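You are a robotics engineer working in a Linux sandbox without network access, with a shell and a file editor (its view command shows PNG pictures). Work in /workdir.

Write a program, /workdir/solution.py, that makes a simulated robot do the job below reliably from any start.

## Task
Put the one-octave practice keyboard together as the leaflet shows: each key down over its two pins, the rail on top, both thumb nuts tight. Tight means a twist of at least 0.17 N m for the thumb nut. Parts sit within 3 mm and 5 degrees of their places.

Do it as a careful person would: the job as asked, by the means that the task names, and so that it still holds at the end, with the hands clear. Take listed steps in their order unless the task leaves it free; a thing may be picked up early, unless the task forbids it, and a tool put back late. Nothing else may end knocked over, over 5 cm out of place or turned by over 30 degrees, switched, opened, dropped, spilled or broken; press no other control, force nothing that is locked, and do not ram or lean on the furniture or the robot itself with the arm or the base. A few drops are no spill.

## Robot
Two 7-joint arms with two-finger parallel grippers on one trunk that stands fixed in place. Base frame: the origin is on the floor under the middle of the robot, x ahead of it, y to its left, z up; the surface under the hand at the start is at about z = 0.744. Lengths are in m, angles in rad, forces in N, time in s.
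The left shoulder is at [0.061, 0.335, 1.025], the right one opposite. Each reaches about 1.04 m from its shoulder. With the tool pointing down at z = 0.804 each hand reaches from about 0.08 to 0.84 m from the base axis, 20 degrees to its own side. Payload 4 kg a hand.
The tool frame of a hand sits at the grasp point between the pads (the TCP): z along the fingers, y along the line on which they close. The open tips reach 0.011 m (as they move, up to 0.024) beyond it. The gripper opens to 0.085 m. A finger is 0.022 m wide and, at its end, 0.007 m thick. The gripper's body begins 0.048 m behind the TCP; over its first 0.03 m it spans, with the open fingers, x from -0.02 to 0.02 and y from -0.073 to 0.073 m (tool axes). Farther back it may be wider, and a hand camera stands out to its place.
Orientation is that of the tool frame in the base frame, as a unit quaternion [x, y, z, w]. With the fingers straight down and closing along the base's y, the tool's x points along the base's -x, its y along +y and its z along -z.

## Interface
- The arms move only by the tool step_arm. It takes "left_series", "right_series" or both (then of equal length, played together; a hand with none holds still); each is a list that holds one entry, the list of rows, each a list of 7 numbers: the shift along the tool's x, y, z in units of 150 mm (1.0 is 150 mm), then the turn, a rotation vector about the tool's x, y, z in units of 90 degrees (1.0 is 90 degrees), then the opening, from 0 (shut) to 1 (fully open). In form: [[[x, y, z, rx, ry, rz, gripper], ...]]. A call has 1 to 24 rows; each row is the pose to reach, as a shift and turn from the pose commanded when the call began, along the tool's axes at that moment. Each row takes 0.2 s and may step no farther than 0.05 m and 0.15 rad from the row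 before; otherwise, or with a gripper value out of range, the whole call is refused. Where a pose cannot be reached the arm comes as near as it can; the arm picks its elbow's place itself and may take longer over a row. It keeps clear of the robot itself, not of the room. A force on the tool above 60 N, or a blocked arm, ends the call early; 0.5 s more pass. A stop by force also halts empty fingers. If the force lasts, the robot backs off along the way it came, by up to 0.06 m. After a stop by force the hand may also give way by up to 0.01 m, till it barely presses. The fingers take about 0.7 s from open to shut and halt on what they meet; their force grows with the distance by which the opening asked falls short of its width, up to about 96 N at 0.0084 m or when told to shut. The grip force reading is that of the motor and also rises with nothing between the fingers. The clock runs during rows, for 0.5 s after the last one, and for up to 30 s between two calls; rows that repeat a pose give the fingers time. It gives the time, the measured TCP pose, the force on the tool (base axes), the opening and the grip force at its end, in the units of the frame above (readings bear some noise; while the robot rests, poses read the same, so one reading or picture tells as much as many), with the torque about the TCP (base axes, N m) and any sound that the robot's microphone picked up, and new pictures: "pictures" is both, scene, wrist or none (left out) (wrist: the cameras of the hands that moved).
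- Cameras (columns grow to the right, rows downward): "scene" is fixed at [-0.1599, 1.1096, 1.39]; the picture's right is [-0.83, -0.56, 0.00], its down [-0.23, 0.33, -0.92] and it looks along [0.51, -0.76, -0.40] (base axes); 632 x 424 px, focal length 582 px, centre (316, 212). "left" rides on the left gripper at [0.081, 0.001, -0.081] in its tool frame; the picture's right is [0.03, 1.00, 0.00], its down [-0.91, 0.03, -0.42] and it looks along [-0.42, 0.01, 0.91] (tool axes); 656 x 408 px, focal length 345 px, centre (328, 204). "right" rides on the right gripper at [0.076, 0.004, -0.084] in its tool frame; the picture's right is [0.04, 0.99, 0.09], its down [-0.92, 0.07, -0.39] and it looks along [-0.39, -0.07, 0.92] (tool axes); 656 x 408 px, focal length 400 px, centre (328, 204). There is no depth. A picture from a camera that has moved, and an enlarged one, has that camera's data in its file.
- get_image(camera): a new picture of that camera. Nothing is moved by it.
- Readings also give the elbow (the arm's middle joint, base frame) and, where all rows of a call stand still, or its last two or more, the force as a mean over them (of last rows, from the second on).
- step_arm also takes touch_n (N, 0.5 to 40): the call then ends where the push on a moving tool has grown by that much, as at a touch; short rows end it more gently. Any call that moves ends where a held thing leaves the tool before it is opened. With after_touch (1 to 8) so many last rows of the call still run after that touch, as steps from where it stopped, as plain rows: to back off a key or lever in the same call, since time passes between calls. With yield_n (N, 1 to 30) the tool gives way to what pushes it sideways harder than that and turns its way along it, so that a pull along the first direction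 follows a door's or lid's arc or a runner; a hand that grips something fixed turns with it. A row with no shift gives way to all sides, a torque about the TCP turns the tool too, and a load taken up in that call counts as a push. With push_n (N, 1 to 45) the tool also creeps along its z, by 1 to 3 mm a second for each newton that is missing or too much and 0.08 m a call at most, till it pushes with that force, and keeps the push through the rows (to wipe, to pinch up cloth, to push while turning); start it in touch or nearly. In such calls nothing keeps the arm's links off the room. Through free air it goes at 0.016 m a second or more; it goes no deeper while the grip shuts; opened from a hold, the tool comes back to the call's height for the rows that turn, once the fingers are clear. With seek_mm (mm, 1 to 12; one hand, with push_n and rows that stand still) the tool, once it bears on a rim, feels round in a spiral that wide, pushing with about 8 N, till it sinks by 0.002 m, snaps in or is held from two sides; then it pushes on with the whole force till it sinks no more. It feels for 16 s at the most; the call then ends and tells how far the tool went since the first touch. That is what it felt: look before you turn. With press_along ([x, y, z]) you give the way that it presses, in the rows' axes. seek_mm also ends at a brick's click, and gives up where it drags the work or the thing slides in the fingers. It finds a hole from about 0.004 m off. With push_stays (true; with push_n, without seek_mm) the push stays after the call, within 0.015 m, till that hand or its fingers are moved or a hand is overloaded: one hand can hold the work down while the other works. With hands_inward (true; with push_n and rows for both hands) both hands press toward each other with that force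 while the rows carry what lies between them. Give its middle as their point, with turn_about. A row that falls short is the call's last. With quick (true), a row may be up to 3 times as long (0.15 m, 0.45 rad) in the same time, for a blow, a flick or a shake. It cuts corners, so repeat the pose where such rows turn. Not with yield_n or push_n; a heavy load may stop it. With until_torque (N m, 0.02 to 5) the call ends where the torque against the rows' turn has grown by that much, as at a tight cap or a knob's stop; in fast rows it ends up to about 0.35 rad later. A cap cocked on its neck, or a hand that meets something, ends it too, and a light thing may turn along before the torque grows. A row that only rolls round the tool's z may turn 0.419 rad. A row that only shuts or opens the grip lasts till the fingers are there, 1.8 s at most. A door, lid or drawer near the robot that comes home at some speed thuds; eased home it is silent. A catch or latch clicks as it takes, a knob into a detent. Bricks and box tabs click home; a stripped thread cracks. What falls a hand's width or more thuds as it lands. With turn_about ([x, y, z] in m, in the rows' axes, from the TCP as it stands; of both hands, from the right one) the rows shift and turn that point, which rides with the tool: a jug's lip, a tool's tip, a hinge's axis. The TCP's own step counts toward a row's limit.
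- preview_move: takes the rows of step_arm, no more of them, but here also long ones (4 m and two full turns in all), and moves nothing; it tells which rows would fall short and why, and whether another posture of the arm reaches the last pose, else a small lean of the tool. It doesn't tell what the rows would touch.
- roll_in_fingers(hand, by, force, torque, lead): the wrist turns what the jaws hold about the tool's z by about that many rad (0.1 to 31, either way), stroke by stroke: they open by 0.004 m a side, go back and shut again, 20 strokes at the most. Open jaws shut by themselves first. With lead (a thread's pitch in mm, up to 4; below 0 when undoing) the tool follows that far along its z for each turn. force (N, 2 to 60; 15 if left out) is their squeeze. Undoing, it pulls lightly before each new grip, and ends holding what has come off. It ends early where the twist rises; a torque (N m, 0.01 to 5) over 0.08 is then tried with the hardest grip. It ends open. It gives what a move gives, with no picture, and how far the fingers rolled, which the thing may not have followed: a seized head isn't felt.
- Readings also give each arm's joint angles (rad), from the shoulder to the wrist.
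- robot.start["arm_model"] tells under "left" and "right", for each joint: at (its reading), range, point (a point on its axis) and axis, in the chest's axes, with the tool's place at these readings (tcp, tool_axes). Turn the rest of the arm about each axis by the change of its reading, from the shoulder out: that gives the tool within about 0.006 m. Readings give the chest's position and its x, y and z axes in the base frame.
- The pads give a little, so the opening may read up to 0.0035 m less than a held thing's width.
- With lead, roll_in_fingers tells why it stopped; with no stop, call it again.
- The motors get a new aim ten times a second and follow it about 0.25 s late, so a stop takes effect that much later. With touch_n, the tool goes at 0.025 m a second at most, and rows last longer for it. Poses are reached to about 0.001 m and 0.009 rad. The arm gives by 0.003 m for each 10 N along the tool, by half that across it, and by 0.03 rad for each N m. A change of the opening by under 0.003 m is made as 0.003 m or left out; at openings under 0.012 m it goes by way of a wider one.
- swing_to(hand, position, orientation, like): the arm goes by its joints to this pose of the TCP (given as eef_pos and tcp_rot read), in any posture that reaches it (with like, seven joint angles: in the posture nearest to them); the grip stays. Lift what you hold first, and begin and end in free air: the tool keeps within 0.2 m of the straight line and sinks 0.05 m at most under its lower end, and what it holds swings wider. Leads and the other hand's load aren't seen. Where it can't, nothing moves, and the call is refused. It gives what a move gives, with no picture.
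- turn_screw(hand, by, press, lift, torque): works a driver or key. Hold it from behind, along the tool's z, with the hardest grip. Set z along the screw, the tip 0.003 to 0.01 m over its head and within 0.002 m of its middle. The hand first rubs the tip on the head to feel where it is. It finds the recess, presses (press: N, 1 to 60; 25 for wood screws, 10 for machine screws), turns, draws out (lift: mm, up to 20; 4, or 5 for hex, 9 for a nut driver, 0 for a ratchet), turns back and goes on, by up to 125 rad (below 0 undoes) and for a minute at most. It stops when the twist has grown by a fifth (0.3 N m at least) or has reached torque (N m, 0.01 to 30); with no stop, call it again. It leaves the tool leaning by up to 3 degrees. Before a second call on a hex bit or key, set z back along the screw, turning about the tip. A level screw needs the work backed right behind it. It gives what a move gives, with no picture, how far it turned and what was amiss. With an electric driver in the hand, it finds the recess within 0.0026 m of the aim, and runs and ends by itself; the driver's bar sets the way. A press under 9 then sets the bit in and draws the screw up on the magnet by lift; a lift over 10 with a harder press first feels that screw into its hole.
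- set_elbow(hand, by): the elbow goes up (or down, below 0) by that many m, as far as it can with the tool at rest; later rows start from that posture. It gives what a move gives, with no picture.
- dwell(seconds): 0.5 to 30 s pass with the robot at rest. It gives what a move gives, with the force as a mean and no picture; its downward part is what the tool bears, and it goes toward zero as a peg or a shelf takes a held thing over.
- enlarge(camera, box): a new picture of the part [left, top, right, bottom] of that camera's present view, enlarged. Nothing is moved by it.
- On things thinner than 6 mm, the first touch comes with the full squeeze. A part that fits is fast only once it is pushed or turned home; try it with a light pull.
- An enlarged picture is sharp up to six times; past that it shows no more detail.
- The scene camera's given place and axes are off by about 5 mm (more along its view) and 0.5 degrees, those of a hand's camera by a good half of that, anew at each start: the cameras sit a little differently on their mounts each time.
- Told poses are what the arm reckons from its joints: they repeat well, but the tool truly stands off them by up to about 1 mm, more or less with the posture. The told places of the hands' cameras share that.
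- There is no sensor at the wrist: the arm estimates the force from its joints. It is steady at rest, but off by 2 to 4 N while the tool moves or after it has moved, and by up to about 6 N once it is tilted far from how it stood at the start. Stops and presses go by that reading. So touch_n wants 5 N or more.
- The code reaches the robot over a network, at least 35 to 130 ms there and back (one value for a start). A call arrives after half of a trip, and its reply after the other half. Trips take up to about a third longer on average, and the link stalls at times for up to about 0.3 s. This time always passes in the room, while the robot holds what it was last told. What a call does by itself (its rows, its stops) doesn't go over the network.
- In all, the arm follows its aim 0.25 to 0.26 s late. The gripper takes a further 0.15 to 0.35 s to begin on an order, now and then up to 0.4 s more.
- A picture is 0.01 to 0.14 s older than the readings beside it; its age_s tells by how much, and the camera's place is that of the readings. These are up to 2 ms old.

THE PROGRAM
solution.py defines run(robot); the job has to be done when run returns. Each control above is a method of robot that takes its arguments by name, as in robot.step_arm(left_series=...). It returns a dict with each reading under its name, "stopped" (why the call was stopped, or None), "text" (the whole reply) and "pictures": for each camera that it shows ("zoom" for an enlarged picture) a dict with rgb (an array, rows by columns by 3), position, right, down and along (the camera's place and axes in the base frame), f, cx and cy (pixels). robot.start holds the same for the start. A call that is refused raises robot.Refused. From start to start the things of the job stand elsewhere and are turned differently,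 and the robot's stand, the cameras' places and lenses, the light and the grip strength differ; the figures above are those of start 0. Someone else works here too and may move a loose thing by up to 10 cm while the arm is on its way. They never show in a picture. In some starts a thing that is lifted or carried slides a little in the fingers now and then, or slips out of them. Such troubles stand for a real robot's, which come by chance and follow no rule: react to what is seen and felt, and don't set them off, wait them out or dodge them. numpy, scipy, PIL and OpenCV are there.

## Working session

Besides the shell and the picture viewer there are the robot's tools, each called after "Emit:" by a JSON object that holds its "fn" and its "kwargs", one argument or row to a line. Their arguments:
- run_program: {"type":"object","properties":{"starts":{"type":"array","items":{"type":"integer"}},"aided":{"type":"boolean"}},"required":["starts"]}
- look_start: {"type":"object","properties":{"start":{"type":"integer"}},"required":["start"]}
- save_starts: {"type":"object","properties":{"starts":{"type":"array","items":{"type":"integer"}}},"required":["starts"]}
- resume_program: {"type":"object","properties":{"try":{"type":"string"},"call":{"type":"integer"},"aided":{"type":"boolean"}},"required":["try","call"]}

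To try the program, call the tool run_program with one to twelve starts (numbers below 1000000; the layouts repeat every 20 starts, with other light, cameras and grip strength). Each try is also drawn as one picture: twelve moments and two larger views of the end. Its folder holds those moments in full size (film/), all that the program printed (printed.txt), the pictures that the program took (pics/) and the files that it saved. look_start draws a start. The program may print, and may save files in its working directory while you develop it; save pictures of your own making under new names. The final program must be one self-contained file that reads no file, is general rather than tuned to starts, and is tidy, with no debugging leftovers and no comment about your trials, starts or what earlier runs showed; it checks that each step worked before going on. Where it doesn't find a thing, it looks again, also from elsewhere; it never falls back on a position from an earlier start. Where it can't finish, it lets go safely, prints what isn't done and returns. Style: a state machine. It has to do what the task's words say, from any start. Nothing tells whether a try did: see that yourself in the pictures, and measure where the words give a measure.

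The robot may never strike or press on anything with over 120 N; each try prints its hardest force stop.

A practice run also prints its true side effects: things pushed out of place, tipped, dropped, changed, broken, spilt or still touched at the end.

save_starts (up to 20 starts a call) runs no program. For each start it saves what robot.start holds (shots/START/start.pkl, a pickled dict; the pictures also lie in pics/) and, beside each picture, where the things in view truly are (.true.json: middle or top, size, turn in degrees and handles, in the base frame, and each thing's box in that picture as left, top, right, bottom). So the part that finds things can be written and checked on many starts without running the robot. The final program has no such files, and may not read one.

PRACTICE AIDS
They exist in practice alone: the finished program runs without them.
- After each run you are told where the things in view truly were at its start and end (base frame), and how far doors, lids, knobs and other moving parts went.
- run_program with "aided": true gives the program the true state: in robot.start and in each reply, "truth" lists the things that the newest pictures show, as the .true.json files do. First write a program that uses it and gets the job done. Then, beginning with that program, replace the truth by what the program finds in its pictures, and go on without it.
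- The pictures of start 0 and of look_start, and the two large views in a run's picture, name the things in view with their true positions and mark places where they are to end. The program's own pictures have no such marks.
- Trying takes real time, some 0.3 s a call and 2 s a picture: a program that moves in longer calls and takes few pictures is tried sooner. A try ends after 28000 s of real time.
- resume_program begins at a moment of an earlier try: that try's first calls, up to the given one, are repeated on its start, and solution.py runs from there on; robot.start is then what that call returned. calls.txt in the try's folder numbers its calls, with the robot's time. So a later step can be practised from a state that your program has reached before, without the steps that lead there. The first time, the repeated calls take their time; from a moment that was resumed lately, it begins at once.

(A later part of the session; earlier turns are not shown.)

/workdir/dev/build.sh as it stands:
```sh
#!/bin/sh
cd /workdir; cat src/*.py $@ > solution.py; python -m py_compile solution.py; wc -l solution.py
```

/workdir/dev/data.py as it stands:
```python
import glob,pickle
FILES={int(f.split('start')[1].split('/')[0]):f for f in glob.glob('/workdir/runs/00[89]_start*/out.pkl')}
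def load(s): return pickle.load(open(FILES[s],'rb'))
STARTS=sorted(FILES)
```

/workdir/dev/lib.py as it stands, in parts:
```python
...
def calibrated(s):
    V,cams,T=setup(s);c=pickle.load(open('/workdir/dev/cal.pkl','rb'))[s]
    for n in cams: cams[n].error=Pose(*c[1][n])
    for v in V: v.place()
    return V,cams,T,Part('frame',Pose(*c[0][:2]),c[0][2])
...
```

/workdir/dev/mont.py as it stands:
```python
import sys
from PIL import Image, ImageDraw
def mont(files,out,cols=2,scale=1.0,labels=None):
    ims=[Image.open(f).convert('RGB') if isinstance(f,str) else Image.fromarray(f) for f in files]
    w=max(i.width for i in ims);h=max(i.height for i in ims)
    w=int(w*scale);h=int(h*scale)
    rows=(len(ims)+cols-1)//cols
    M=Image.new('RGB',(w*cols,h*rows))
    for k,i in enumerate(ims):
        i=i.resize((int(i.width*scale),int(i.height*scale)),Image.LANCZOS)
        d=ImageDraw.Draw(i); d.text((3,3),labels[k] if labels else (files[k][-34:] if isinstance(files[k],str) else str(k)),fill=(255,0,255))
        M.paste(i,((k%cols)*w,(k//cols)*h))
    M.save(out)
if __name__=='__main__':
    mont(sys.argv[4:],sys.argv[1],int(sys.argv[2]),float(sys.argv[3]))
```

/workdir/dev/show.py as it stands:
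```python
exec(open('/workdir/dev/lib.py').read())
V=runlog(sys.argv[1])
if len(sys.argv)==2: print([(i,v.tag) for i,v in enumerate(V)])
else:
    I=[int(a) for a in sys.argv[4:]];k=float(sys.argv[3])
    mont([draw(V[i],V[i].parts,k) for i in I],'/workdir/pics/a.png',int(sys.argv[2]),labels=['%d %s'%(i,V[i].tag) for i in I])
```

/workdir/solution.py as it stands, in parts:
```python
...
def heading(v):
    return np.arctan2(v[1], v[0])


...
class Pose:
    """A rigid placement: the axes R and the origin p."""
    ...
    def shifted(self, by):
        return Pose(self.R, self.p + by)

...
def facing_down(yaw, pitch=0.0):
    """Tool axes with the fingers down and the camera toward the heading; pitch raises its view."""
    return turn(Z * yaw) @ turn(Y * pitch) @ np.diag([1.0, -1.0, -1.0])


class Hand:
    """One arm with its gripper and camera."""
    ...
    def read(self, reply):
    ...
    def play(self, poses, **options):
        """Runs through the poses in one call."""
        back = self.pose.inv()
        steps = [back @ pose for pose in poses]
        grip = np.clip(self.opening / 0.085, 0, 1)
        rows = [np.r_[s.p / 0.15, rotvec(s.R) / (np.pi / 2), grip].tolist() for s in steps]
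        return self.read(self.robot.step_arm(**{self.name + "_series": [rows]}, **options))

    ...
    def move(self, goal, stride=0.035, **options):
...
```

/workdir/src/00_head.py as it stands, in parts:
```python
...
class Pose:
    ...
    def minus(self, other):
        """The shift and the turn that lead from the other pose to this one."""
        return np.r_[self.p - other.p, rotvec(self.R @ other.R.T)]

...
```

View /workdir/pics/a.png

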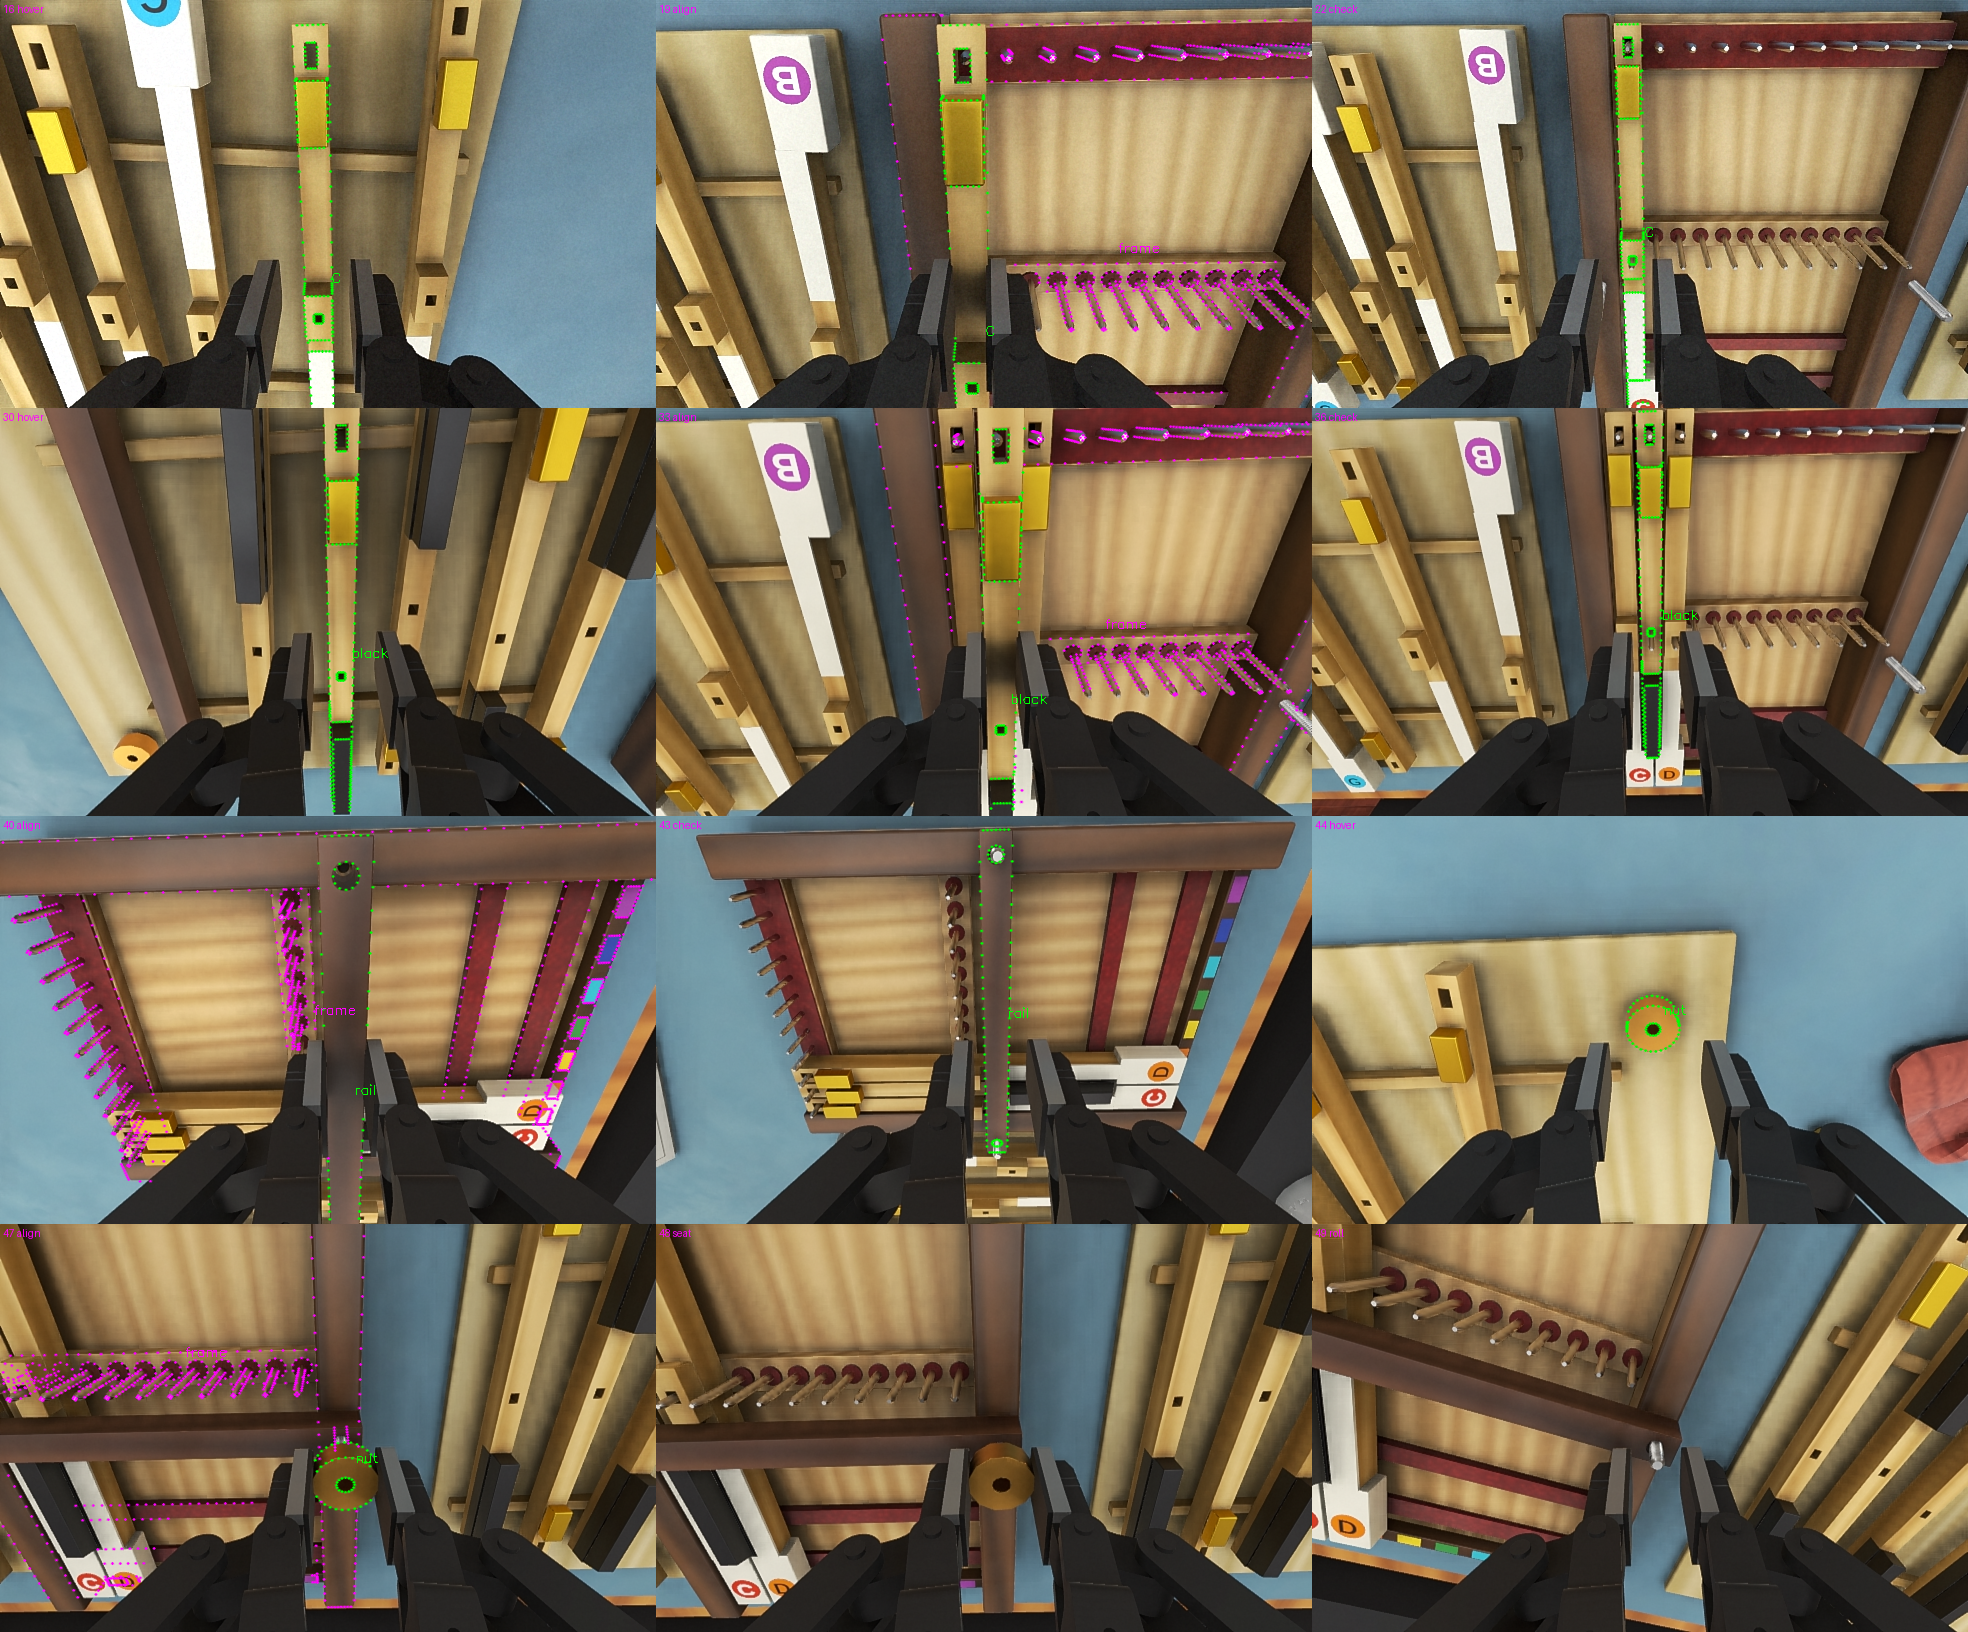

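```bash
cd /workdir
cat > dev/exp2.py <<'EOF'
import os,pickle
np.set_printoptions(precision=2,suppress=True,linewidth=170)
def run(robot):
    print(os.getcwd(),os.path.exists('/workdir/dev/cal.pkl'),list(robot.start)[-6:])
    robot.start.setdefault('arm_model',{'right':{'point':[0,[.061,-.335,0]]}})
    h=Hand(robot,'right');h.opening=0.019;p0=h.pose
    def say(tag):
        r=h.reply;print(tag,(h.pose.p-p0.p)*1000,'q7 %.2f'%h.joints[6],'F',h.force,'Tz',r['right_ft_torque'][2],h.gap,(r['stopped'] or '')[:70],[l for l in r['text'].split('\n') if not l.startswith(('left_','right_','chest','time','stop','truth'))])
    R0=facing_down(heading(p0.R[:,0]));c=p0.p-R0[:,0]*.0008
    def roll(by,**o):
        n=int(abs(by)/.4)+1
        h.read(robot.step_arm(right_series=[[[0,0,0,0,0,by*(i+1)/n/(np.pi/2),h.opening/.085] for i in range(n)]],turn_about=[-.0008,0,0],**o))
    h.move(Pose(R0,p0.p+Z*.003));roll(h.joints[6]-2.9);say('wound')
    R=facing_down(heading(h.pose.R[:,0]));g=Pose(R,c+R[:,0]*.0008)
    h.move(g);say('back');h.move(g.shifted(-Z*.008),.002,touch_n=6);say('touch')
    h.play([h.pose]*3,push_n=8,seek_mm=2);say('seek')
    for i in range(6):
        roll(.95,push_n=8);say('roll')
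        if i in(1,3,5):
            g=h.pose;h.move(g.shifted(Z*.006),.002,touch_n=12);say('  pull');h.move(g,.002,touch_n=20);say('  down')
    h.opening=.034;h.play([h.pose]*4);say('open')
    roll(-5.7);h.opening=.019;h.play([h.pose]*4,pictures='wrist');say('shut')
    for i in range(6):
        r=h.read(robot.roll_in_fingers(hand='right',by=25,force=20,torque=.22,lead=1.0));say('RIF %s'%r['time_s'])
        if r['stopped']:break
    h.move(h.pose.shifted(Z*.05));h.play([h.pose],pictures='wrist')
EOF
dev/build.sh dev/exp2.py
```

```text
745 solution.py
```

Emit:
{"fn": "resume_program", "kwargs": {
  "try": "010_start11",
  "call": 156
}}

```text
start 11: the program ran to its end; ended at 470 s after 25 calls; force stops 0; side effects: none; picture: runs/011_start11/film.png
truly, at the start (base frame, m): keyboard frame middle [0.413, 0.108, 0.769], turned -87.0 degrees; white key middle [0.404, 0.487, 0.761], turned 96.0 degrees; white key middle [0.398, 0.35, 0.761], turned 93.0 degrees; white key middle [0.391, 0.526, 0.761], turned 96.0 degrees; white key middle [0.394, 0.314, 0.761], turned -87.0 degrees; white key middle [0.386, 0.426, 0.761], turned -86.0 degrees; white key middle [0.414, 0.388, 0.761], turned 96.0 degrees; white key middle [0.407, 0.255, 0.761], turned 91.0 degrees; black key middle [0.432, -0.073, 0.762], turned -87.0 degrees; black key middle [0.424, -0.116, 0.762], turned 93.0 degrees; black key middle [0.42, -0.16, 0.762], turned -90.0 degrees; black key middle [0.448, -0.191, 0.762], turned 92.0 degrees; black key middle [0.444, -0.233, 0.762], turned -93.0 degrees; key rail middle [0.412, -0.284, 0.757], turned 2.0 degrees; thumb nut middle [0.439, -0.434, 0.74], turned -56.0 degrees; thumb nut middle [0.528, -0.321, 0.747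], turned 50.0 degrees
truly, at the end (base frame, m): keyboard frame middle [0.413, 0.107, 0.769], turned -87.0 degrees; white key middle [0.414, 0.177, 0.771], turned -87.0 degrees; white key middle [0.415, 0.154, 0.771], turned -87.0 degrees; white key middle [0.391, 0.526, 0.761], turned 96.0 degrees; white key middle [0.394, 0.314, 0.761], turned -87.0 degrees; white key middle [0.386, 0.426, 0.761], turned -86.0 degrees; white key middle [0.414, 0.388, 0.761], turned 96.0 degrees; white key middle [0.407, 0.255, 0.761], turned 91.0 degrees; black key middle [0.432, -0.073, 0.762], turned -87.0 degrees; black key middle [0.424, -0.116, 0.762], turned 93.0 degrees; black key middle [0.42, -0.16, 0.762], turned -90.0 degrees; black key middle [0.437, 0.169, 0.772], turned -87.0 degrees; black key middle [0.444, -0.233, 0.762], turned -93.0 degrees; key rail middle [0.411, 0.108, 0.784], turned -87.0 degrees; thumb nut middle [0.416, 0.014, 0.801], turned 158.0 degrees; black key board middle [0.417, -0.207, 0.74], turned -87.0 degrees
right tool went since the first touch: [0.0011, -0.0006, -0.0058]']
roll [-1.2 -0.9 -8.8] q7 0.92 F [-2.8 -2.1  9.3] Tz 0.12 0.0244  ["right joints allow a turn about the tool's z of: [5.585, -2.443]"]
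roll [-1.3 -1.  -8.9] q7 0.13 F [-4.5 -3.5  7.4] Tz 0.12 0.0244  ["right joints allow a turn about the tool's z of: [4.538, -3.316]"]
  pull [-0.9 -0.6 -7.6] q7 0.13 F [-3.8 -2.1 -3.6] Tz 0.08 0.0244  ["right joints allow a turn about the tool's z of: [4.538, -3.316]"]
  down [ 0.  -0.5 -8.1] q7 0.13 F [-2.1 -1.9 -3.6] Tz 0.05 0.0244  ["right joints allow a turn about the tool's z of: [4.538, -3.316]"]
roll [-0.1 -0.6 -9.3] q7 -0.64 F [-4.2 -3.2  7.2] Tz 0.11 0.0244  ["right joints allow a turn about the tool's z of: [3.665, -4.363]"]
roll [-0.1 -0.5 -9.6] q7 -1.39 F [-3.4 -3.8  6.7] Tz 0.17 0.0244  ["right joints allow a turn about the tool's z of: [2.618, -5.236]"]
SHORT right [0.42 0.01 0.83] [ 0.    0.   -0.01  0.    0.    0.  ] []
  pull [-0.1 -0.5 -9.6] q7 -1.39 F [-1.   0.3 -1.8] Tz 0.15 0.0244  ["right joints allow a turn about the tool's z of: [2.618, -5.236]"]
  down [-0.1 -0.5 -9.6] q7 -1.39 F [-1.   0.4 -1.6] Tz 0.15 0.0244  ["right joints allow a turn about the tool's z of: [2.618, -5.236]"]
roll [ 0.  -0.5 -9.8] q7 -2.13 F [-3.1  2.3  7.3] Tz 0.21 0.0244  ["right joints allow a turn about the tool's z of: [1.745, -6.109]"]
roll [ 0.2 -0.9 -9.7] q7 -2.88 F [-3.2  0.1  8.5] Tz 0.06 0.0244  ["right joints allow a turn about the tool's z of: [0.698, -6.283]"]
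SHORT right [0.42 0.01 0.83] [ 0.    0.   -0.01 -0.   -0.   -0.  ] []
  pull [ 0.2 -0.9 -9.7] q7 -2.84 F [ 0.5  2.7 -2.7] Tz 0.05 0.0244  ["right joints allow a turn about the tool's z of: [0.698, -6.283]"]
  down [ 0.2 -0.9 -9.7] q7 -2.84 F [ 0.2  2.8 -2.8] Tz 0.06 0.0244  ["right joints allow a turn about the tool's z of: [0.698, -6.283]"]
open [ 0.1 -0.8 -9.7] q7 -2.84 F [-1.3 -0.4  0.6] Tz 0.07 0.034  ["right joints allow a turn about the tool's z of: [0.698, -6.283]"]
shut [-1.2 -1.2 -8.3] q7 1.67 F [-2.  -1.   1.1] Tz 0.08 0.0244  ["right joints allow a turn about the tool's z of: [6.283, -1.396]"]
RIF 381.8 [ -0.2  -0.7 -11.1] q7 -2.52 F [-0.5 -1.4  1.9] Tz 0.04 0.0364  ['fingers rolled: 17.977', 'strokes: 6']
RIF 442.2 [ -0.2  -0.5 -13.1] q7 -3.02 F [-1.2 -0.6  3. ] Tz -0.01 0.0356  ['fingers rolled: 13.265', 'strokes: 5']
RIF 467.3 [ -0.4  -0.4 -13.9] q7 -1.21 F [ 0.5 -0.2  1.9] Tz 0.05 0.0344 the twist at the wrist rose to the torque asked for ['fingers rolled: 1.658', 'strokes: 3']
```

```bash
cd /workdir && head -6 runs/011_start11/printed.txt; ls runs/011_start11/pics | tail -3; python dev/mont.py pics/a.png 2 1 $(ls runs/011_start11/pics/*.png | tail -2) runs/010_start3/film/08_183s.png runs/010_start3/film/09_229s.png
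```

```text
/workdir/runs/011_start11 True ['right_elbow', "right joints allow a turn about the tool's z of", 'chest position', 'chest axes', 'pictures', 'arm_model']
wound [-1.1 -0.1  3.4] q7 1.77 F [-1.3 -1.   0.8] Tz -0.02 0.0244  ["right joints allow a turn about the tool's z of: [6.283, -1.396]"]
back [-1.5 -0.1 -0.2] q7 1.76 F [-0.1 -1.   1.1] Tz 0.05 0.0244  ["right joints allow a turn about the tool's z of: [6.283, -1.396]"]
SHORT right [0.41 0.01 0.83] [-0.   -0.    0.01  0.    0.   -0.  ] ["stopped in row 4 (right hand): the force on the tool changed by as much as was asked; the commanded pose now lies on the row's line, as far along as the tool got"]
touch [-2.1 -0.3 -2.9] q7 1.76 F [-0.4 -0.6  0.5] Tz 0.08 0.0244 stopped in row 4 (right hand): the force on the tool changed by as muc ["right joints allow a turn about the tool's z of: [6.283, -1.396]"]
seek [-1.1 -0.8 -8.6] q7 1.75 F [-1.1 -1.3  1.7] Tz 0.1 0.0244 stopped in row 3 (right hand): it sank and bears again, or is held fro ["right joints allow a turn about the tool's z of: [6.283, -1.396]", 'the right tool went since the first touch: [0.0011, -0.0006, -0.0058]']
211_right.png
219_right.json
219_right.png
```

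View /workdir/pics/a.png

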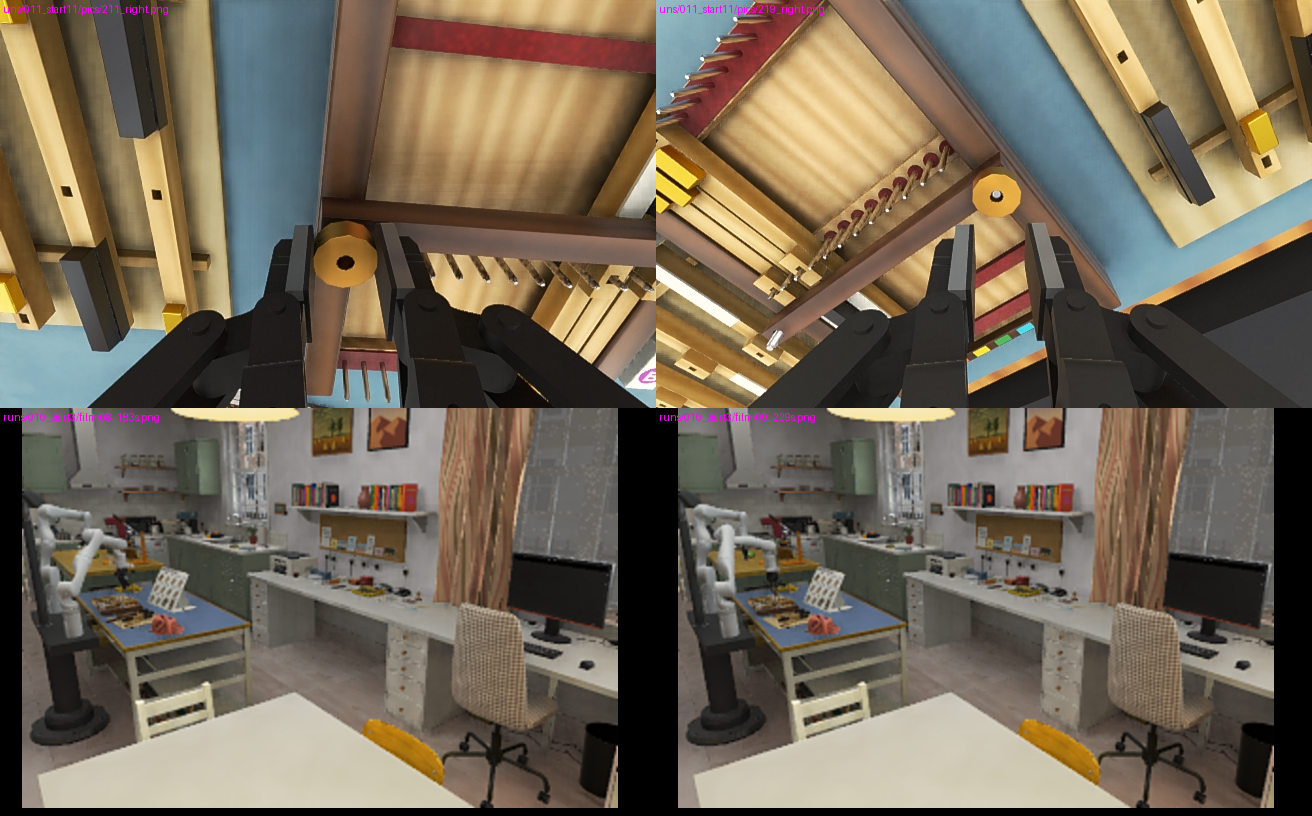

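```bash
cd /workdir
tail -5 runs/011_start11/calls.txt
cat > dev/exp3.py <<'EOF'
np.set_printoptions(precision=2,suppress=True,linewidth=170)
def run(robot):
    h=Hand(robot,'right');p0=h.pose
    def say(tag):
        r=h.reply;print(tag,h.pose.minus(p0)*1000,'F',h.force,'Tz',r['right_ft_torque'][2],h.gap,(r['stopped'] or '')[:90],[l for l in r['text'].split('\n') if not l.startswith(('left','right','chest','time','stop','truth'))])
    def raw(rows,**o): h.read(robot.step_arm(right_series=[[[*(np.array(r[:3])/.15),*(np.array(r[3:])/(np.pi/2)),h.opening/.085] for r in rows]],**o))
    say('start');h.opening=0;raw([[0]*6]*4);say('shut')
    for i in range(14): raw([[0,0,0,0,0,.012 if i<8 else .03]]*2);say('turn')
    h.opening=.034;raw([[0]*6]*4);say('open')
    for t in(.3,.45):
        h.read(robot.roll_in_fingers(hand='right',by=1,force=20,torque=t,lead=1.0));say('RIF %s'%t)
    raw([[0,0,-.03*k,0,0,0] for k in(1,2,3)]);p0=h.pose
    for i in range(5):
        raw([[0,0,.005*k,0,0,0] for k in range(1,7)],touch_n=10);a=h.pose.minus(p0)*1000
        raw([[0]*6]);b=h.pose.minus(p0)*1000
        raw([[0,0,-.03,0,0,0]]);print(a,b,h.pose.minus(p0)*1000)
    for i in range(6): raw([[0,.0004,0,0,0,0]]);print(h.pose.minus(p0)*1000)
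    raw([[0]*6],pictures='wrist')
EOF
dev/build.sh dev/exp3.py
```

```text
177 381.8 s roll_in_fingers
178 442.2 s roll_in_fingers
179 467.3 s roll_in_fingers
180 468.9 s step_arm
181 469.7 s step_arm
737 solution.py
```

Emit:
{"fn": "resume_program", "kwargs": {
  "try": "011_start11",
  "call": 179
}}

```text
start 11: the program ran to its end; ended at 534 s after 41 calls; force stops 0; side effects: none; picture: runs/012_start11/film.png
truly, at the start (base frame, m): keyboard frame middle [0.413, 0.108, 0.769], turned -87.0 degrees; white key middle [0.404, 0.487, 0.761], turned 96.0 degrees; white key middle [0.398, 0.35, 0.761], turned 93.0 degrees; white key middle [0.391, 0.526, 0.761], turned 96.0 degrees; white key middle [0.394, 0.314, 0.761], turned -87.0 degrees; white key middle [0.386, 0.426, 0.761], turned -86.0 degrees; white key middle [0.414, 0.388, 0.761], turned 96.0 degrees; white key middle [0.407, 0.255, 0.761], turned 91.0 degrees; black key middle [0.432, -0.073, 0.762], turned -87.0 degrees; black key middle [0.424, -0.116, 0.762], turned 93.0 degrees; black key middle [0.42, -0.16, 0.762], turned -90.0 degrees; black key middle [0.448, -0.191, 0.762], turned 92.0 degrees; black key middle [0.444, -0.233, 0.762], turned -93.0 degrees; key rail middle [0.412, -0.284, 0.757], turned 2.0 degrees; thumb nut middle [0.439, -0.434, 0.74], turned -56.0 degrees; thumb nut middle [0.528, -0.321, 0.747], turned 50.0 degrees
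truly, at the end (base frame, m): keyboard frame middle [0.413, 0.107, 0.769], turned -87.0 degrees; white key middle [0.413, 0.177, 0.771], turned -87.0 degrees; white key middle [0.415, 0.153, 0.771], turned -87.0 degrees; white key middle [0.391, 0.526, 0.761], turned 96.0 degrees; white key middle [0.394, 0.314, 0.761], turned -87.0 degrees; white key middle [0.386, 0.426, 0.761], turned -86.0 degrees; white key middle [0.414, 0.388, 0.761], turned 96.0 degrees; white key middle [0.407, 0.255, 0.761], turned 91.0 degrees; black key middle [0.432, -0.073, 0.762], turned -87.0 degrees; black key middle [0.424, -0.116, 0.762], turned 93.0 degrees; black key middle [0.42, -0.16, 0.762], turned -90.0 degrees; black key middle [0.437, 0.168, 0.772], turned -87.0 degrees; black key middle [0.444, -0.233, 0.762], turned -93.0 degrees; key rail middle [0.411, 0.107, 0.784], turned -87.0 degrees; thumb nut middle [0.415, 0.014, 0.801], turned 137.0 degrees; black key board middle [0.417, -0.207, 0.74], turned -87.0 degrees
] F [0.6 0.7 1.8] Tz 0.02 0.024  []
turn [ -0.1    0.     0.    -1.78   0.54 -22.81] F [-0.3 -0.2  3.5] Tz -0.19 0.024  []
turn [ -0.1    0.     0.    -1.12   2.43 -37.36] F [-0.6  0.   2.2] Tz -0.15 0.0236  []
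turn [ -0.2    0.1    0.     0.84   1.83 -46.19] F [-1.6 -0.3  3.5] Tz -0.2 0.0236  []
turn [ -0.2    0.     0.     2.26  -0.69 -60.73] F [-0.8  1.1  1.6] Tz -0.19 0.0236  []
turn [ -0.1    0.     0.     2.35  -0.71 -75.27] F [-1.   0.5  2.4] Tz -0.2 0.0232  []
turn [ -0.1    0.     0.     1.03   1.77 -79.71] F [-1.7  0.7  3.3] Tz -0.18 0.0232  []
turn [ -0.1    0.     0.     1.09   1.75 -90.47] F [-1.2  0.4  2.9] Tz -0.11 0.0228  []
turn [   0.      0.      0.      0.67   -0.23 -118.33] F [-1.5 -0.5  2.3] Tz -0.03 0.0228  []
turn [  -0.1     0.      0.      1.44    1.63 -151.81] F [-0.6  0.7  3.4] Tz 0.06 0.0228  []
turn [  -0.1     0.      0.     -0.91    0.23 -177.81] F [-0.7 -0.3  3. ] Tz 0.11 0.0228  []
turn [  -0.2    -0.1    -0.1    -0.75    0.17 -205.65] F [-0.3  0.9  2.3] Tz 0.06 0.0228  []
turn [  -0.4    -0.2    -0.1    -2.5     0.68 -236.11] F [-1.3 -0.5  3.9] Tz 0.01 0.0228  []
turn [  -0.7    -0.5    -0.2    -2.32    0.59 -269.2 ] F [-1.7  0.1  1.3] Tz 0.04 0.0228  []
open [  -0.3    -0.3     0.1    -0.4     0.01 -269.19] F [-1.2 -0.1  1.6] Tz -0.01 0.0344  []
RIF 0.3 [  -0.9    -0.7     0.3    -1.64    2.47 -288.89] F [-1.4  0.7  1.3] Tz -0.01 0.0344 the twist at the wrist rose to the torque asked for ['fingers rolled: 0.035', 'strokes: 2']
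RIF 0.45 [  -1.2    -0.5     0.7    -1.61    4.24 -552.29] F [ 0.2 -0.1  1.7] Tz 0.12 0.0344 the twist at the wrist rose to the torque asked for ['fingers rolled: 0.175', 'strokes: 2']
[  0.1   -0.4  -31.1   -3.36   2.15  -1.7 ] [  0.2   -0.1  -30.6   -0.61   2.76  -0.01] [-0.3  0.5 -0.1  0.   0.   0. ]
[ -0.2    0.2  -31.3   -2.29   3.84  -0.02] [  0.2    0.1  -30.4   -0.61   2.76  -0.01] [-0.1  0.7 -0.7  0.   0.   0. ]
[  0.1   -0.8  -31.4   -2.29   3.84  -0.02] [  0.    -0.5  -30.8   -0.61   2.76  -0.01] [0.2 0.1 0.1 0.  0.  0. ]
[ -0.2   -0.1  -31.3   -2.29   3.84  -0.02] [  0.     0.1  -30.8   -0.61   2.76  -0.01] [ 0.6  -0.1   0.    1.68 -1.08  0.01]
[  0.     0.2  -30.4   -0.61   2.76  -0.01] [ -0.1    0.1  -30.5   -0.61   2.76  -0.01] [-0.2  0.1  0.2  0.   0.   0. ]
[-0.4   0.   -0.6  -0.61  2.76 -0.01]
[-0.5   0.   -0.7  -0.61  2.76 -0.01]
[-1.3   0.1  -0.8  -0.61  2.76 -0.01]
[-1.1   0.1  -0.7  -0.61  2.76 -0.01]
[-1.6  -0.5  -0.9  -0.61  2.76 -0.01]
[-1.8  -0.7  -0.7  -0.61  2.76 -0.01]
```

```bash
cd /workdir && head -22 runs/012_start11/printed.txt
```

```text
start [0. 0. 0. 0. 0. 0.] F [ 0.5 -0.2  1.9] Tz 0.05 0.0344 the twist at the wrist rose to the torque asked for ['fingers rolled: 1.658', 'strokes: 3']
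shut [ 0.    0.    0.1  -0.01  0.01  2.49] F [-0.5  0.2  3.6] Tz -0.17 0.024  []
turn [ -0.1    0.     0.1    0.06  -0.01 -10.15] F [0.6 0.7 1.8] Tz 0.02 0.024  []
turn [ -0.1    0.     0.    -1.78   0.54 -22.81] F [-0.3 -0.2  3.5] Tz -0.19 0.024  []
turn [ -0.1    0.     0.    -1.12   2.43 -37.36] F [-0.6  0.   2.2] Tz -0.15 0.0236  []
turn [ -0.2    0.1    0.     0.84   1.83 -46.19] F [-1.6 -0.3  3.5] Tz -0.2 0.0236  []
turn [ -0.2    0.     0.     2.26  -0.69 -60.73] F [-0.8  1.1  1.6] Tz -0.19 0.0236  []
turn [ -0.1    0.     0.     2.35  -0.71 -75.27] F [-1.   0.5  2.4] Tz -0.2 0.0232  []
turn [ -0.1    0.     0.     1.03   1.77 -79.71] F [-1.7  0.7  3.3] Tz -0.18 0.0232  []
turn [ -0.1    0.     0.     1.09   1.75 -90.47] F [-1.2  0.4  2.9] Tz -0.11 0.0228  []
turn [   0.      0.      0.      0.67   -0.23 -118.33] F [-1.5 -0.5  2.3] Tz -0.03 0.0228  []
turn [  -0.1     0.      0.      1.44    1.63 -151.81] F [-0.6  0.7  3.4] Tz 0.06 0.0228  []
turn [  -0.1     0.      0.     -0.91    0.23 -177.81] F [-0.7 -0.3  3. ] Tz 0.11 0.0228  []
turn [  -0.2    -0.1    -0.1    -0.75    0.17 -205.65] F [-0.3  0.9  2.3] Tz 0.06 0.0228  []
turn [  -0.4    -0.2    -0.1    -2.5     0.68 -236.11] F [-1.3 -0.5  3.9] Tz 0.01 0.0228  []
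turn [  -0.7    -0.5    -0.2    -2.32    0.59 -269.2 ] F [-1.7  0.1  1.3] Tz 0.04 0.0228  []
open [  -0.3    -0.3     0.1    -0.4     0.01 -269.19] F [-1.2 -0.1  1.6] Tz -0.01 0.0344  []
RIF 0.3 [  -0.9    -0.7     0.3    -1.64    2.47 -288.89] F [-1.4  0.7  1.3] Tz -0.01 0.0344 the twist at the wrist rose to the torque asked for ['fingers rolled: 0.035', 'strokes: 2']
RIF 0.45 [  -1.2    -0.5     0.7    -1.61    4.24 -552.29] F [ 0.2 -0.1  1.7] Tz 0.12 0.0344 the twist at the wrist rose to the torque asked for ['fingers rolled: 0.175', 'strokes: 2']
[  0.1   -0.4  -31.1   -3.36   2.15  -1.7 ] [  0.2   -0.1  -30.6   -0.61   2.76  -0.01] [-0.3  0.5 -0.1  0.   0.   0. ]
[ -0.2    0.2  -31.3   -2.29   3.84  -0.02] [  0.2    0.1  -30.4   -0.61   2.76  -0.01] [-0.1  0.7 -0.7  0.   0.   0. ]
[  0.1   -0.8  -31.4   -2.29   3.84  -0.02] [  0.    -0.5  -30.8   -0.61   2.76  -0.01] [0.2 0.1 0.1 0.  0.  0. ]
```

```bash
cd /workdir && cat > dev/exp3.py <<'EOF'
np.set_printoptions(precision=2,suppress=True,linewidth=170)
def run(robot):
    h=Hand(robot,'right');p0=h.pose
    def say(tag):
        r=h.reply;d=h.pose.minus(p0)*1000;print(tag,d[:3],'%.0f'%d[5],'F',h.force,'Tz',r['right_ft_torque'][2],h.gap,(r['stopped'] or '')[:90],*[l for l in r['text'].split('\n') if not l.startswith(('left','right','chest','time','stop','truth'))],[(t['name'][-5:],t['yaw'],t['centre'][2]) for t in r.get('truth',[]) if t['name'] in('thumb nut','keyboard frame')] if r['pictures'] else '')
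    def raw(rows,**o): h.read(robot.step_arm(right_series=[[[*(np.array(r[:3])/.15),*(np.array(r[3:])/(np.pi/2)),h.opening/.085] for r in rows]],**o))
    h.opening=.034;raw([[0,0,0,0,0,.1]]*2,pictures='wrist');say('start');h.opening=0;raw([[0]*6]*4,pictures='wrist');say('shut')
    for i in range(30):
        raw([[0,0,0,0,0,.04]]*2,**({'pictures':'wrist'} if i%3==2 else {}));say('turn')
EOF
dev/build.sh dev/exp3.py
```

```text
728 solution.py
```

Emit:
{"fn": "resume_program", "kwargs": {
  "try": "011_start11",
  "call": 179,
  "aided": true
}}

```text
start 11: the program ran to its end; ended at 501 s after 32 calls; force stops 0; side effects: keys nut1 is still touched; picture: runs/013_start11/film.png
truly, at the start (base frame, m): keyboard frame middle [0.413, 0.108, 0.769], turned -87.0 degrees; white key middle [0.404, 0.487, 0.761], turned 96.0 degrees; white key middle [0.398, 0.35, 0.761], turned 93.0 degrees; white key middle [0.391, 0.526, 0.761], turned 96.0 degrees; white key middle [0.394, 0.314, 0.761], turned -87.0 degrees; white key middle [0.386, 0.426, 0.761], turned -86.0 degrees; white key middle [0.414, 0.388, 0.761], turned 96.0 degrees; white key middle [0.407, 0.255, 0.761], turned 91.0 degrees; black key middle [0.432, -0.073, 0.762], turned -87.0 degrees; black key middle [0.424, -0.116, 0.762], turned 93.0 degrees; black key middle [0.42, -0.16, 0.762], turned -90.0 degrees; black key middle [0.448, -0.191, 0.762], turned 92.0 degrees; black key middle [0.444, -0.233, 0.762], turned -93.0 degrees; key rail middle [0.412, -0.284, 0.757], turned 2.0 degrees; thumb nut middle [0.439, -0.434, 0.74], turned -56.0 degrees; thumb nut middle [0.528, -0.321, 0.747], turned 50.0 degrees
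truly, at the end (base frame, m): keyboard frame middle [0.431, 0.105, 0.769], turned -98.0 degrees; white key middle [0.444, 0.174, 0.771], turned -98.0 degrees; white key middle [0.441, 0.151, 0.771], turned -98.0 degrees; white key middle [0.391, 0.526, 0.761], turned 96.0 degrees; white key middle [0.394, 0.314, 0.761], turned -87.0 degrees; white key middle [0.386, 0.426, 0.761], turned -86.0 degrees; white key middle [0.414, 0.388, 0.761], turned 96.0 degrees; white key middle [0.407, 0.255, 0.761], turned 91.0 degrees; black key middle [0.432, -0.073, 0.762], turned -87.0 degrees; black key middle [0.424, -0.116, 0.762], turned 93.0 degrees; black key middle [0.42, -0.16, 0.762], turned -90.0 degrees; black key middle [0.466, 0.161, 0.772], turned -98.0 degrees; black key middle [0.444, -0.233, 0.762], turned -93.0 degrees; key rail middle [0.429, 0.106, 0.784], turned -98.0 degrees; thumb nut middle [0.416, 0.014, 0.801], turned 99.0 degrees; black key board middle [0.417, -0.207, 0.74], turned -87.0 degrees
[-0.1  0.1  0.3] -101 F [-2.5 -0.6  2.8] Tz -0.17 0.0232  [('frame', -87.0, 0.769), ('b nut', 160.0, 0.801)]
turn [-0.2  0.2  0.3] -135 F [-2.4 -2.   2.4] Tz 0.03 0.0228  
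turn [-0.2  0.2  0.3] -171 F [-3.1 -1.6  3.8] Tz 0.0 0.0228  
turn [-0.2  0.2  0.3] -208 F [-1.7 -0.2  2.7] Tz 0.14 0.0228  [('frame', -87.0, 0.769), ('b nut', 156.0, 0.801)]
turn [-0.3  0.2  0.3] -245 F [-1.2 -1.5  1. ] Tz 0.15 0.0228  
turn [-0.5  0.1  0.3] -287 F [-2.4 -0.6  4. ] Tz 0.15 0.0228  
turn [-0.5  0.1  0.2] -329 F [-4.7 -1.7  0.6] Tz 0.15 0.0228  [('frame', -87.0, 0.769), ('b nut', 150.0, 0.801)]
turn [-0.5  0.   0.2] -367 F [-2.4 -0.3  2.7] Tz 0.3 0.0228  
turn [-0.5  0.   0.2] -406 F [-2.4 -1.1  0.4] Tz 0.34 0.0228  
turn [-0.5  0.   0.2] -443 F [-4.6  0.4  3.8] Tz 0.34 0.0228  [('frame', -87.0, 0.769), ('b nut', 144.0, 0.801)]
turn [-0.5  0.1  0.2] -480 F [-5.7 -1.6  3.6] Tz 0.31 0.0228  
turn [-0.5  0.1  0.2] -522 F [-5.  -0.6  2.5] Tz 0.27 0.0228  
turn [-0.5  0.   0.2] -558 F [-1.9  0.6  1.2] Tz 0.42 0.0228  [('frame', -87.0, 0.769), ('b nut', 138.0, 0.801)]
turn [-0.5  0.1  0.2] -597 F [-5.5 -0.2  2.6] Tz 0.44 0.0228  
turn [-0.5 -0.3  0.2] -640 F [-3.6 -1.9  1.3] Tz 0.43 0.0228  
turn [-0.6 -0.3  0.1] -680 F [-5.3 -2.1  3.5] Tz 0.73 0.0228  [('frame', -87.0, 0.769), ('b nut', 132.0, 0.801)]
turn [-0.6 -0.4  0.1] -715 F [-5.8 -3.6  4. ] Tz 0.65 0.0228  
turn [-0.6 -0.4  0.1] -753 F [-4.3 -0.9  2.8] Tz 0.86 0.0232  
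turn [-0.6 -0.3  0. ] -792 F [-4.4 -0.6  0.4] Tz 0.6 0.0232  [('frame', -88.0, 0.769), ('b nut', 126.0, 0.801)]
turn [-0.6 -0.4  0. ] -834 F [-2.4  0.6  0.6] Tz 0.54 0.0232  
turn [-0.5 -0.2  0. ] -871 F [-3.9  1.   3. ] Tz 0.72 0.0232  
turn [-0.5 -0.1 -0.1] -911 F [-2.4  0.3  1.9] Tz 0.61 0.0232  [('frame', -88.0, 0.769), ('b nut', 120.0, 0.801)]
turn [-0.5  0.5 -0.2] -956 F [-2.3 -0.6 -0.7] Tz 0.82 0.0232  
turn [-0.5  0.4 -0.2] -991 F [-2.2  0.4  0. ] Tz 0.44 0.0232  
turn [-0.8  0.1 -0.2] -1031 F [-3.8 -0.5  1.3] Tz 0.54 0.0232  [('frame', -90.0, 0.769), ('b nut', 113.0, 0.801)]
turn [-0.5  0.2 -0.2] -1075 F [-3.6 -0.3  0.9] Tz 0.86 0.0232  
turn [-0.8  0.3 -0.2] -1111 F [-1.9 -0.5  0.8] Tz 0.93 0.0232  
turn [-0.9  0.8 -0.2] -1148 F [-2.3  0.3 -0.8] Tz 0.6 0.0232  [('frame', -93.0, 0.769), ('b nut', 107.0, 0.801)]
turn [-0.1 -1.4  0.1] -1197 F [-4.8 -2.4  2.9] Tz 0.62 0.0232  
turn [-0.7  0.7 -0.1] -1238 F [-3.9  1.6  0.3] Tz 0.35 0.0232  
turn [ 0.2 -1.  -0.1] -1278 F [-4.5  1.4  1.6] Tz 0.8 0.0232  [('frame', -98.0, 0.769), ('b nut', 99.0, 0.801)]
```

```bash
cd /workdir
cat > dev/t_x.py <<'EOF'
exec(open('dev/lib.py').read())
ims=[];lab=[]
for s,h,i in ((19,'left',1),(18,'left',1),(16,'left',2),(14,'left',2),(12,'left',2),(13,'left',2),(17,'right',0),(3,'right',0),(4,'right',0),(1,'right',0),(14,'right',0),(40,'right',0)):
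    V,cams,T,f=calibrated(s)
    ims.append([v for v in V if v.hand==h and v.tag=='survey'][i].rgb);lab.append(str(s))
mont(ims,'pics/a.png',3,.95,lab)
EOF
python dev/t_x.py
```

```text
(no output)
```

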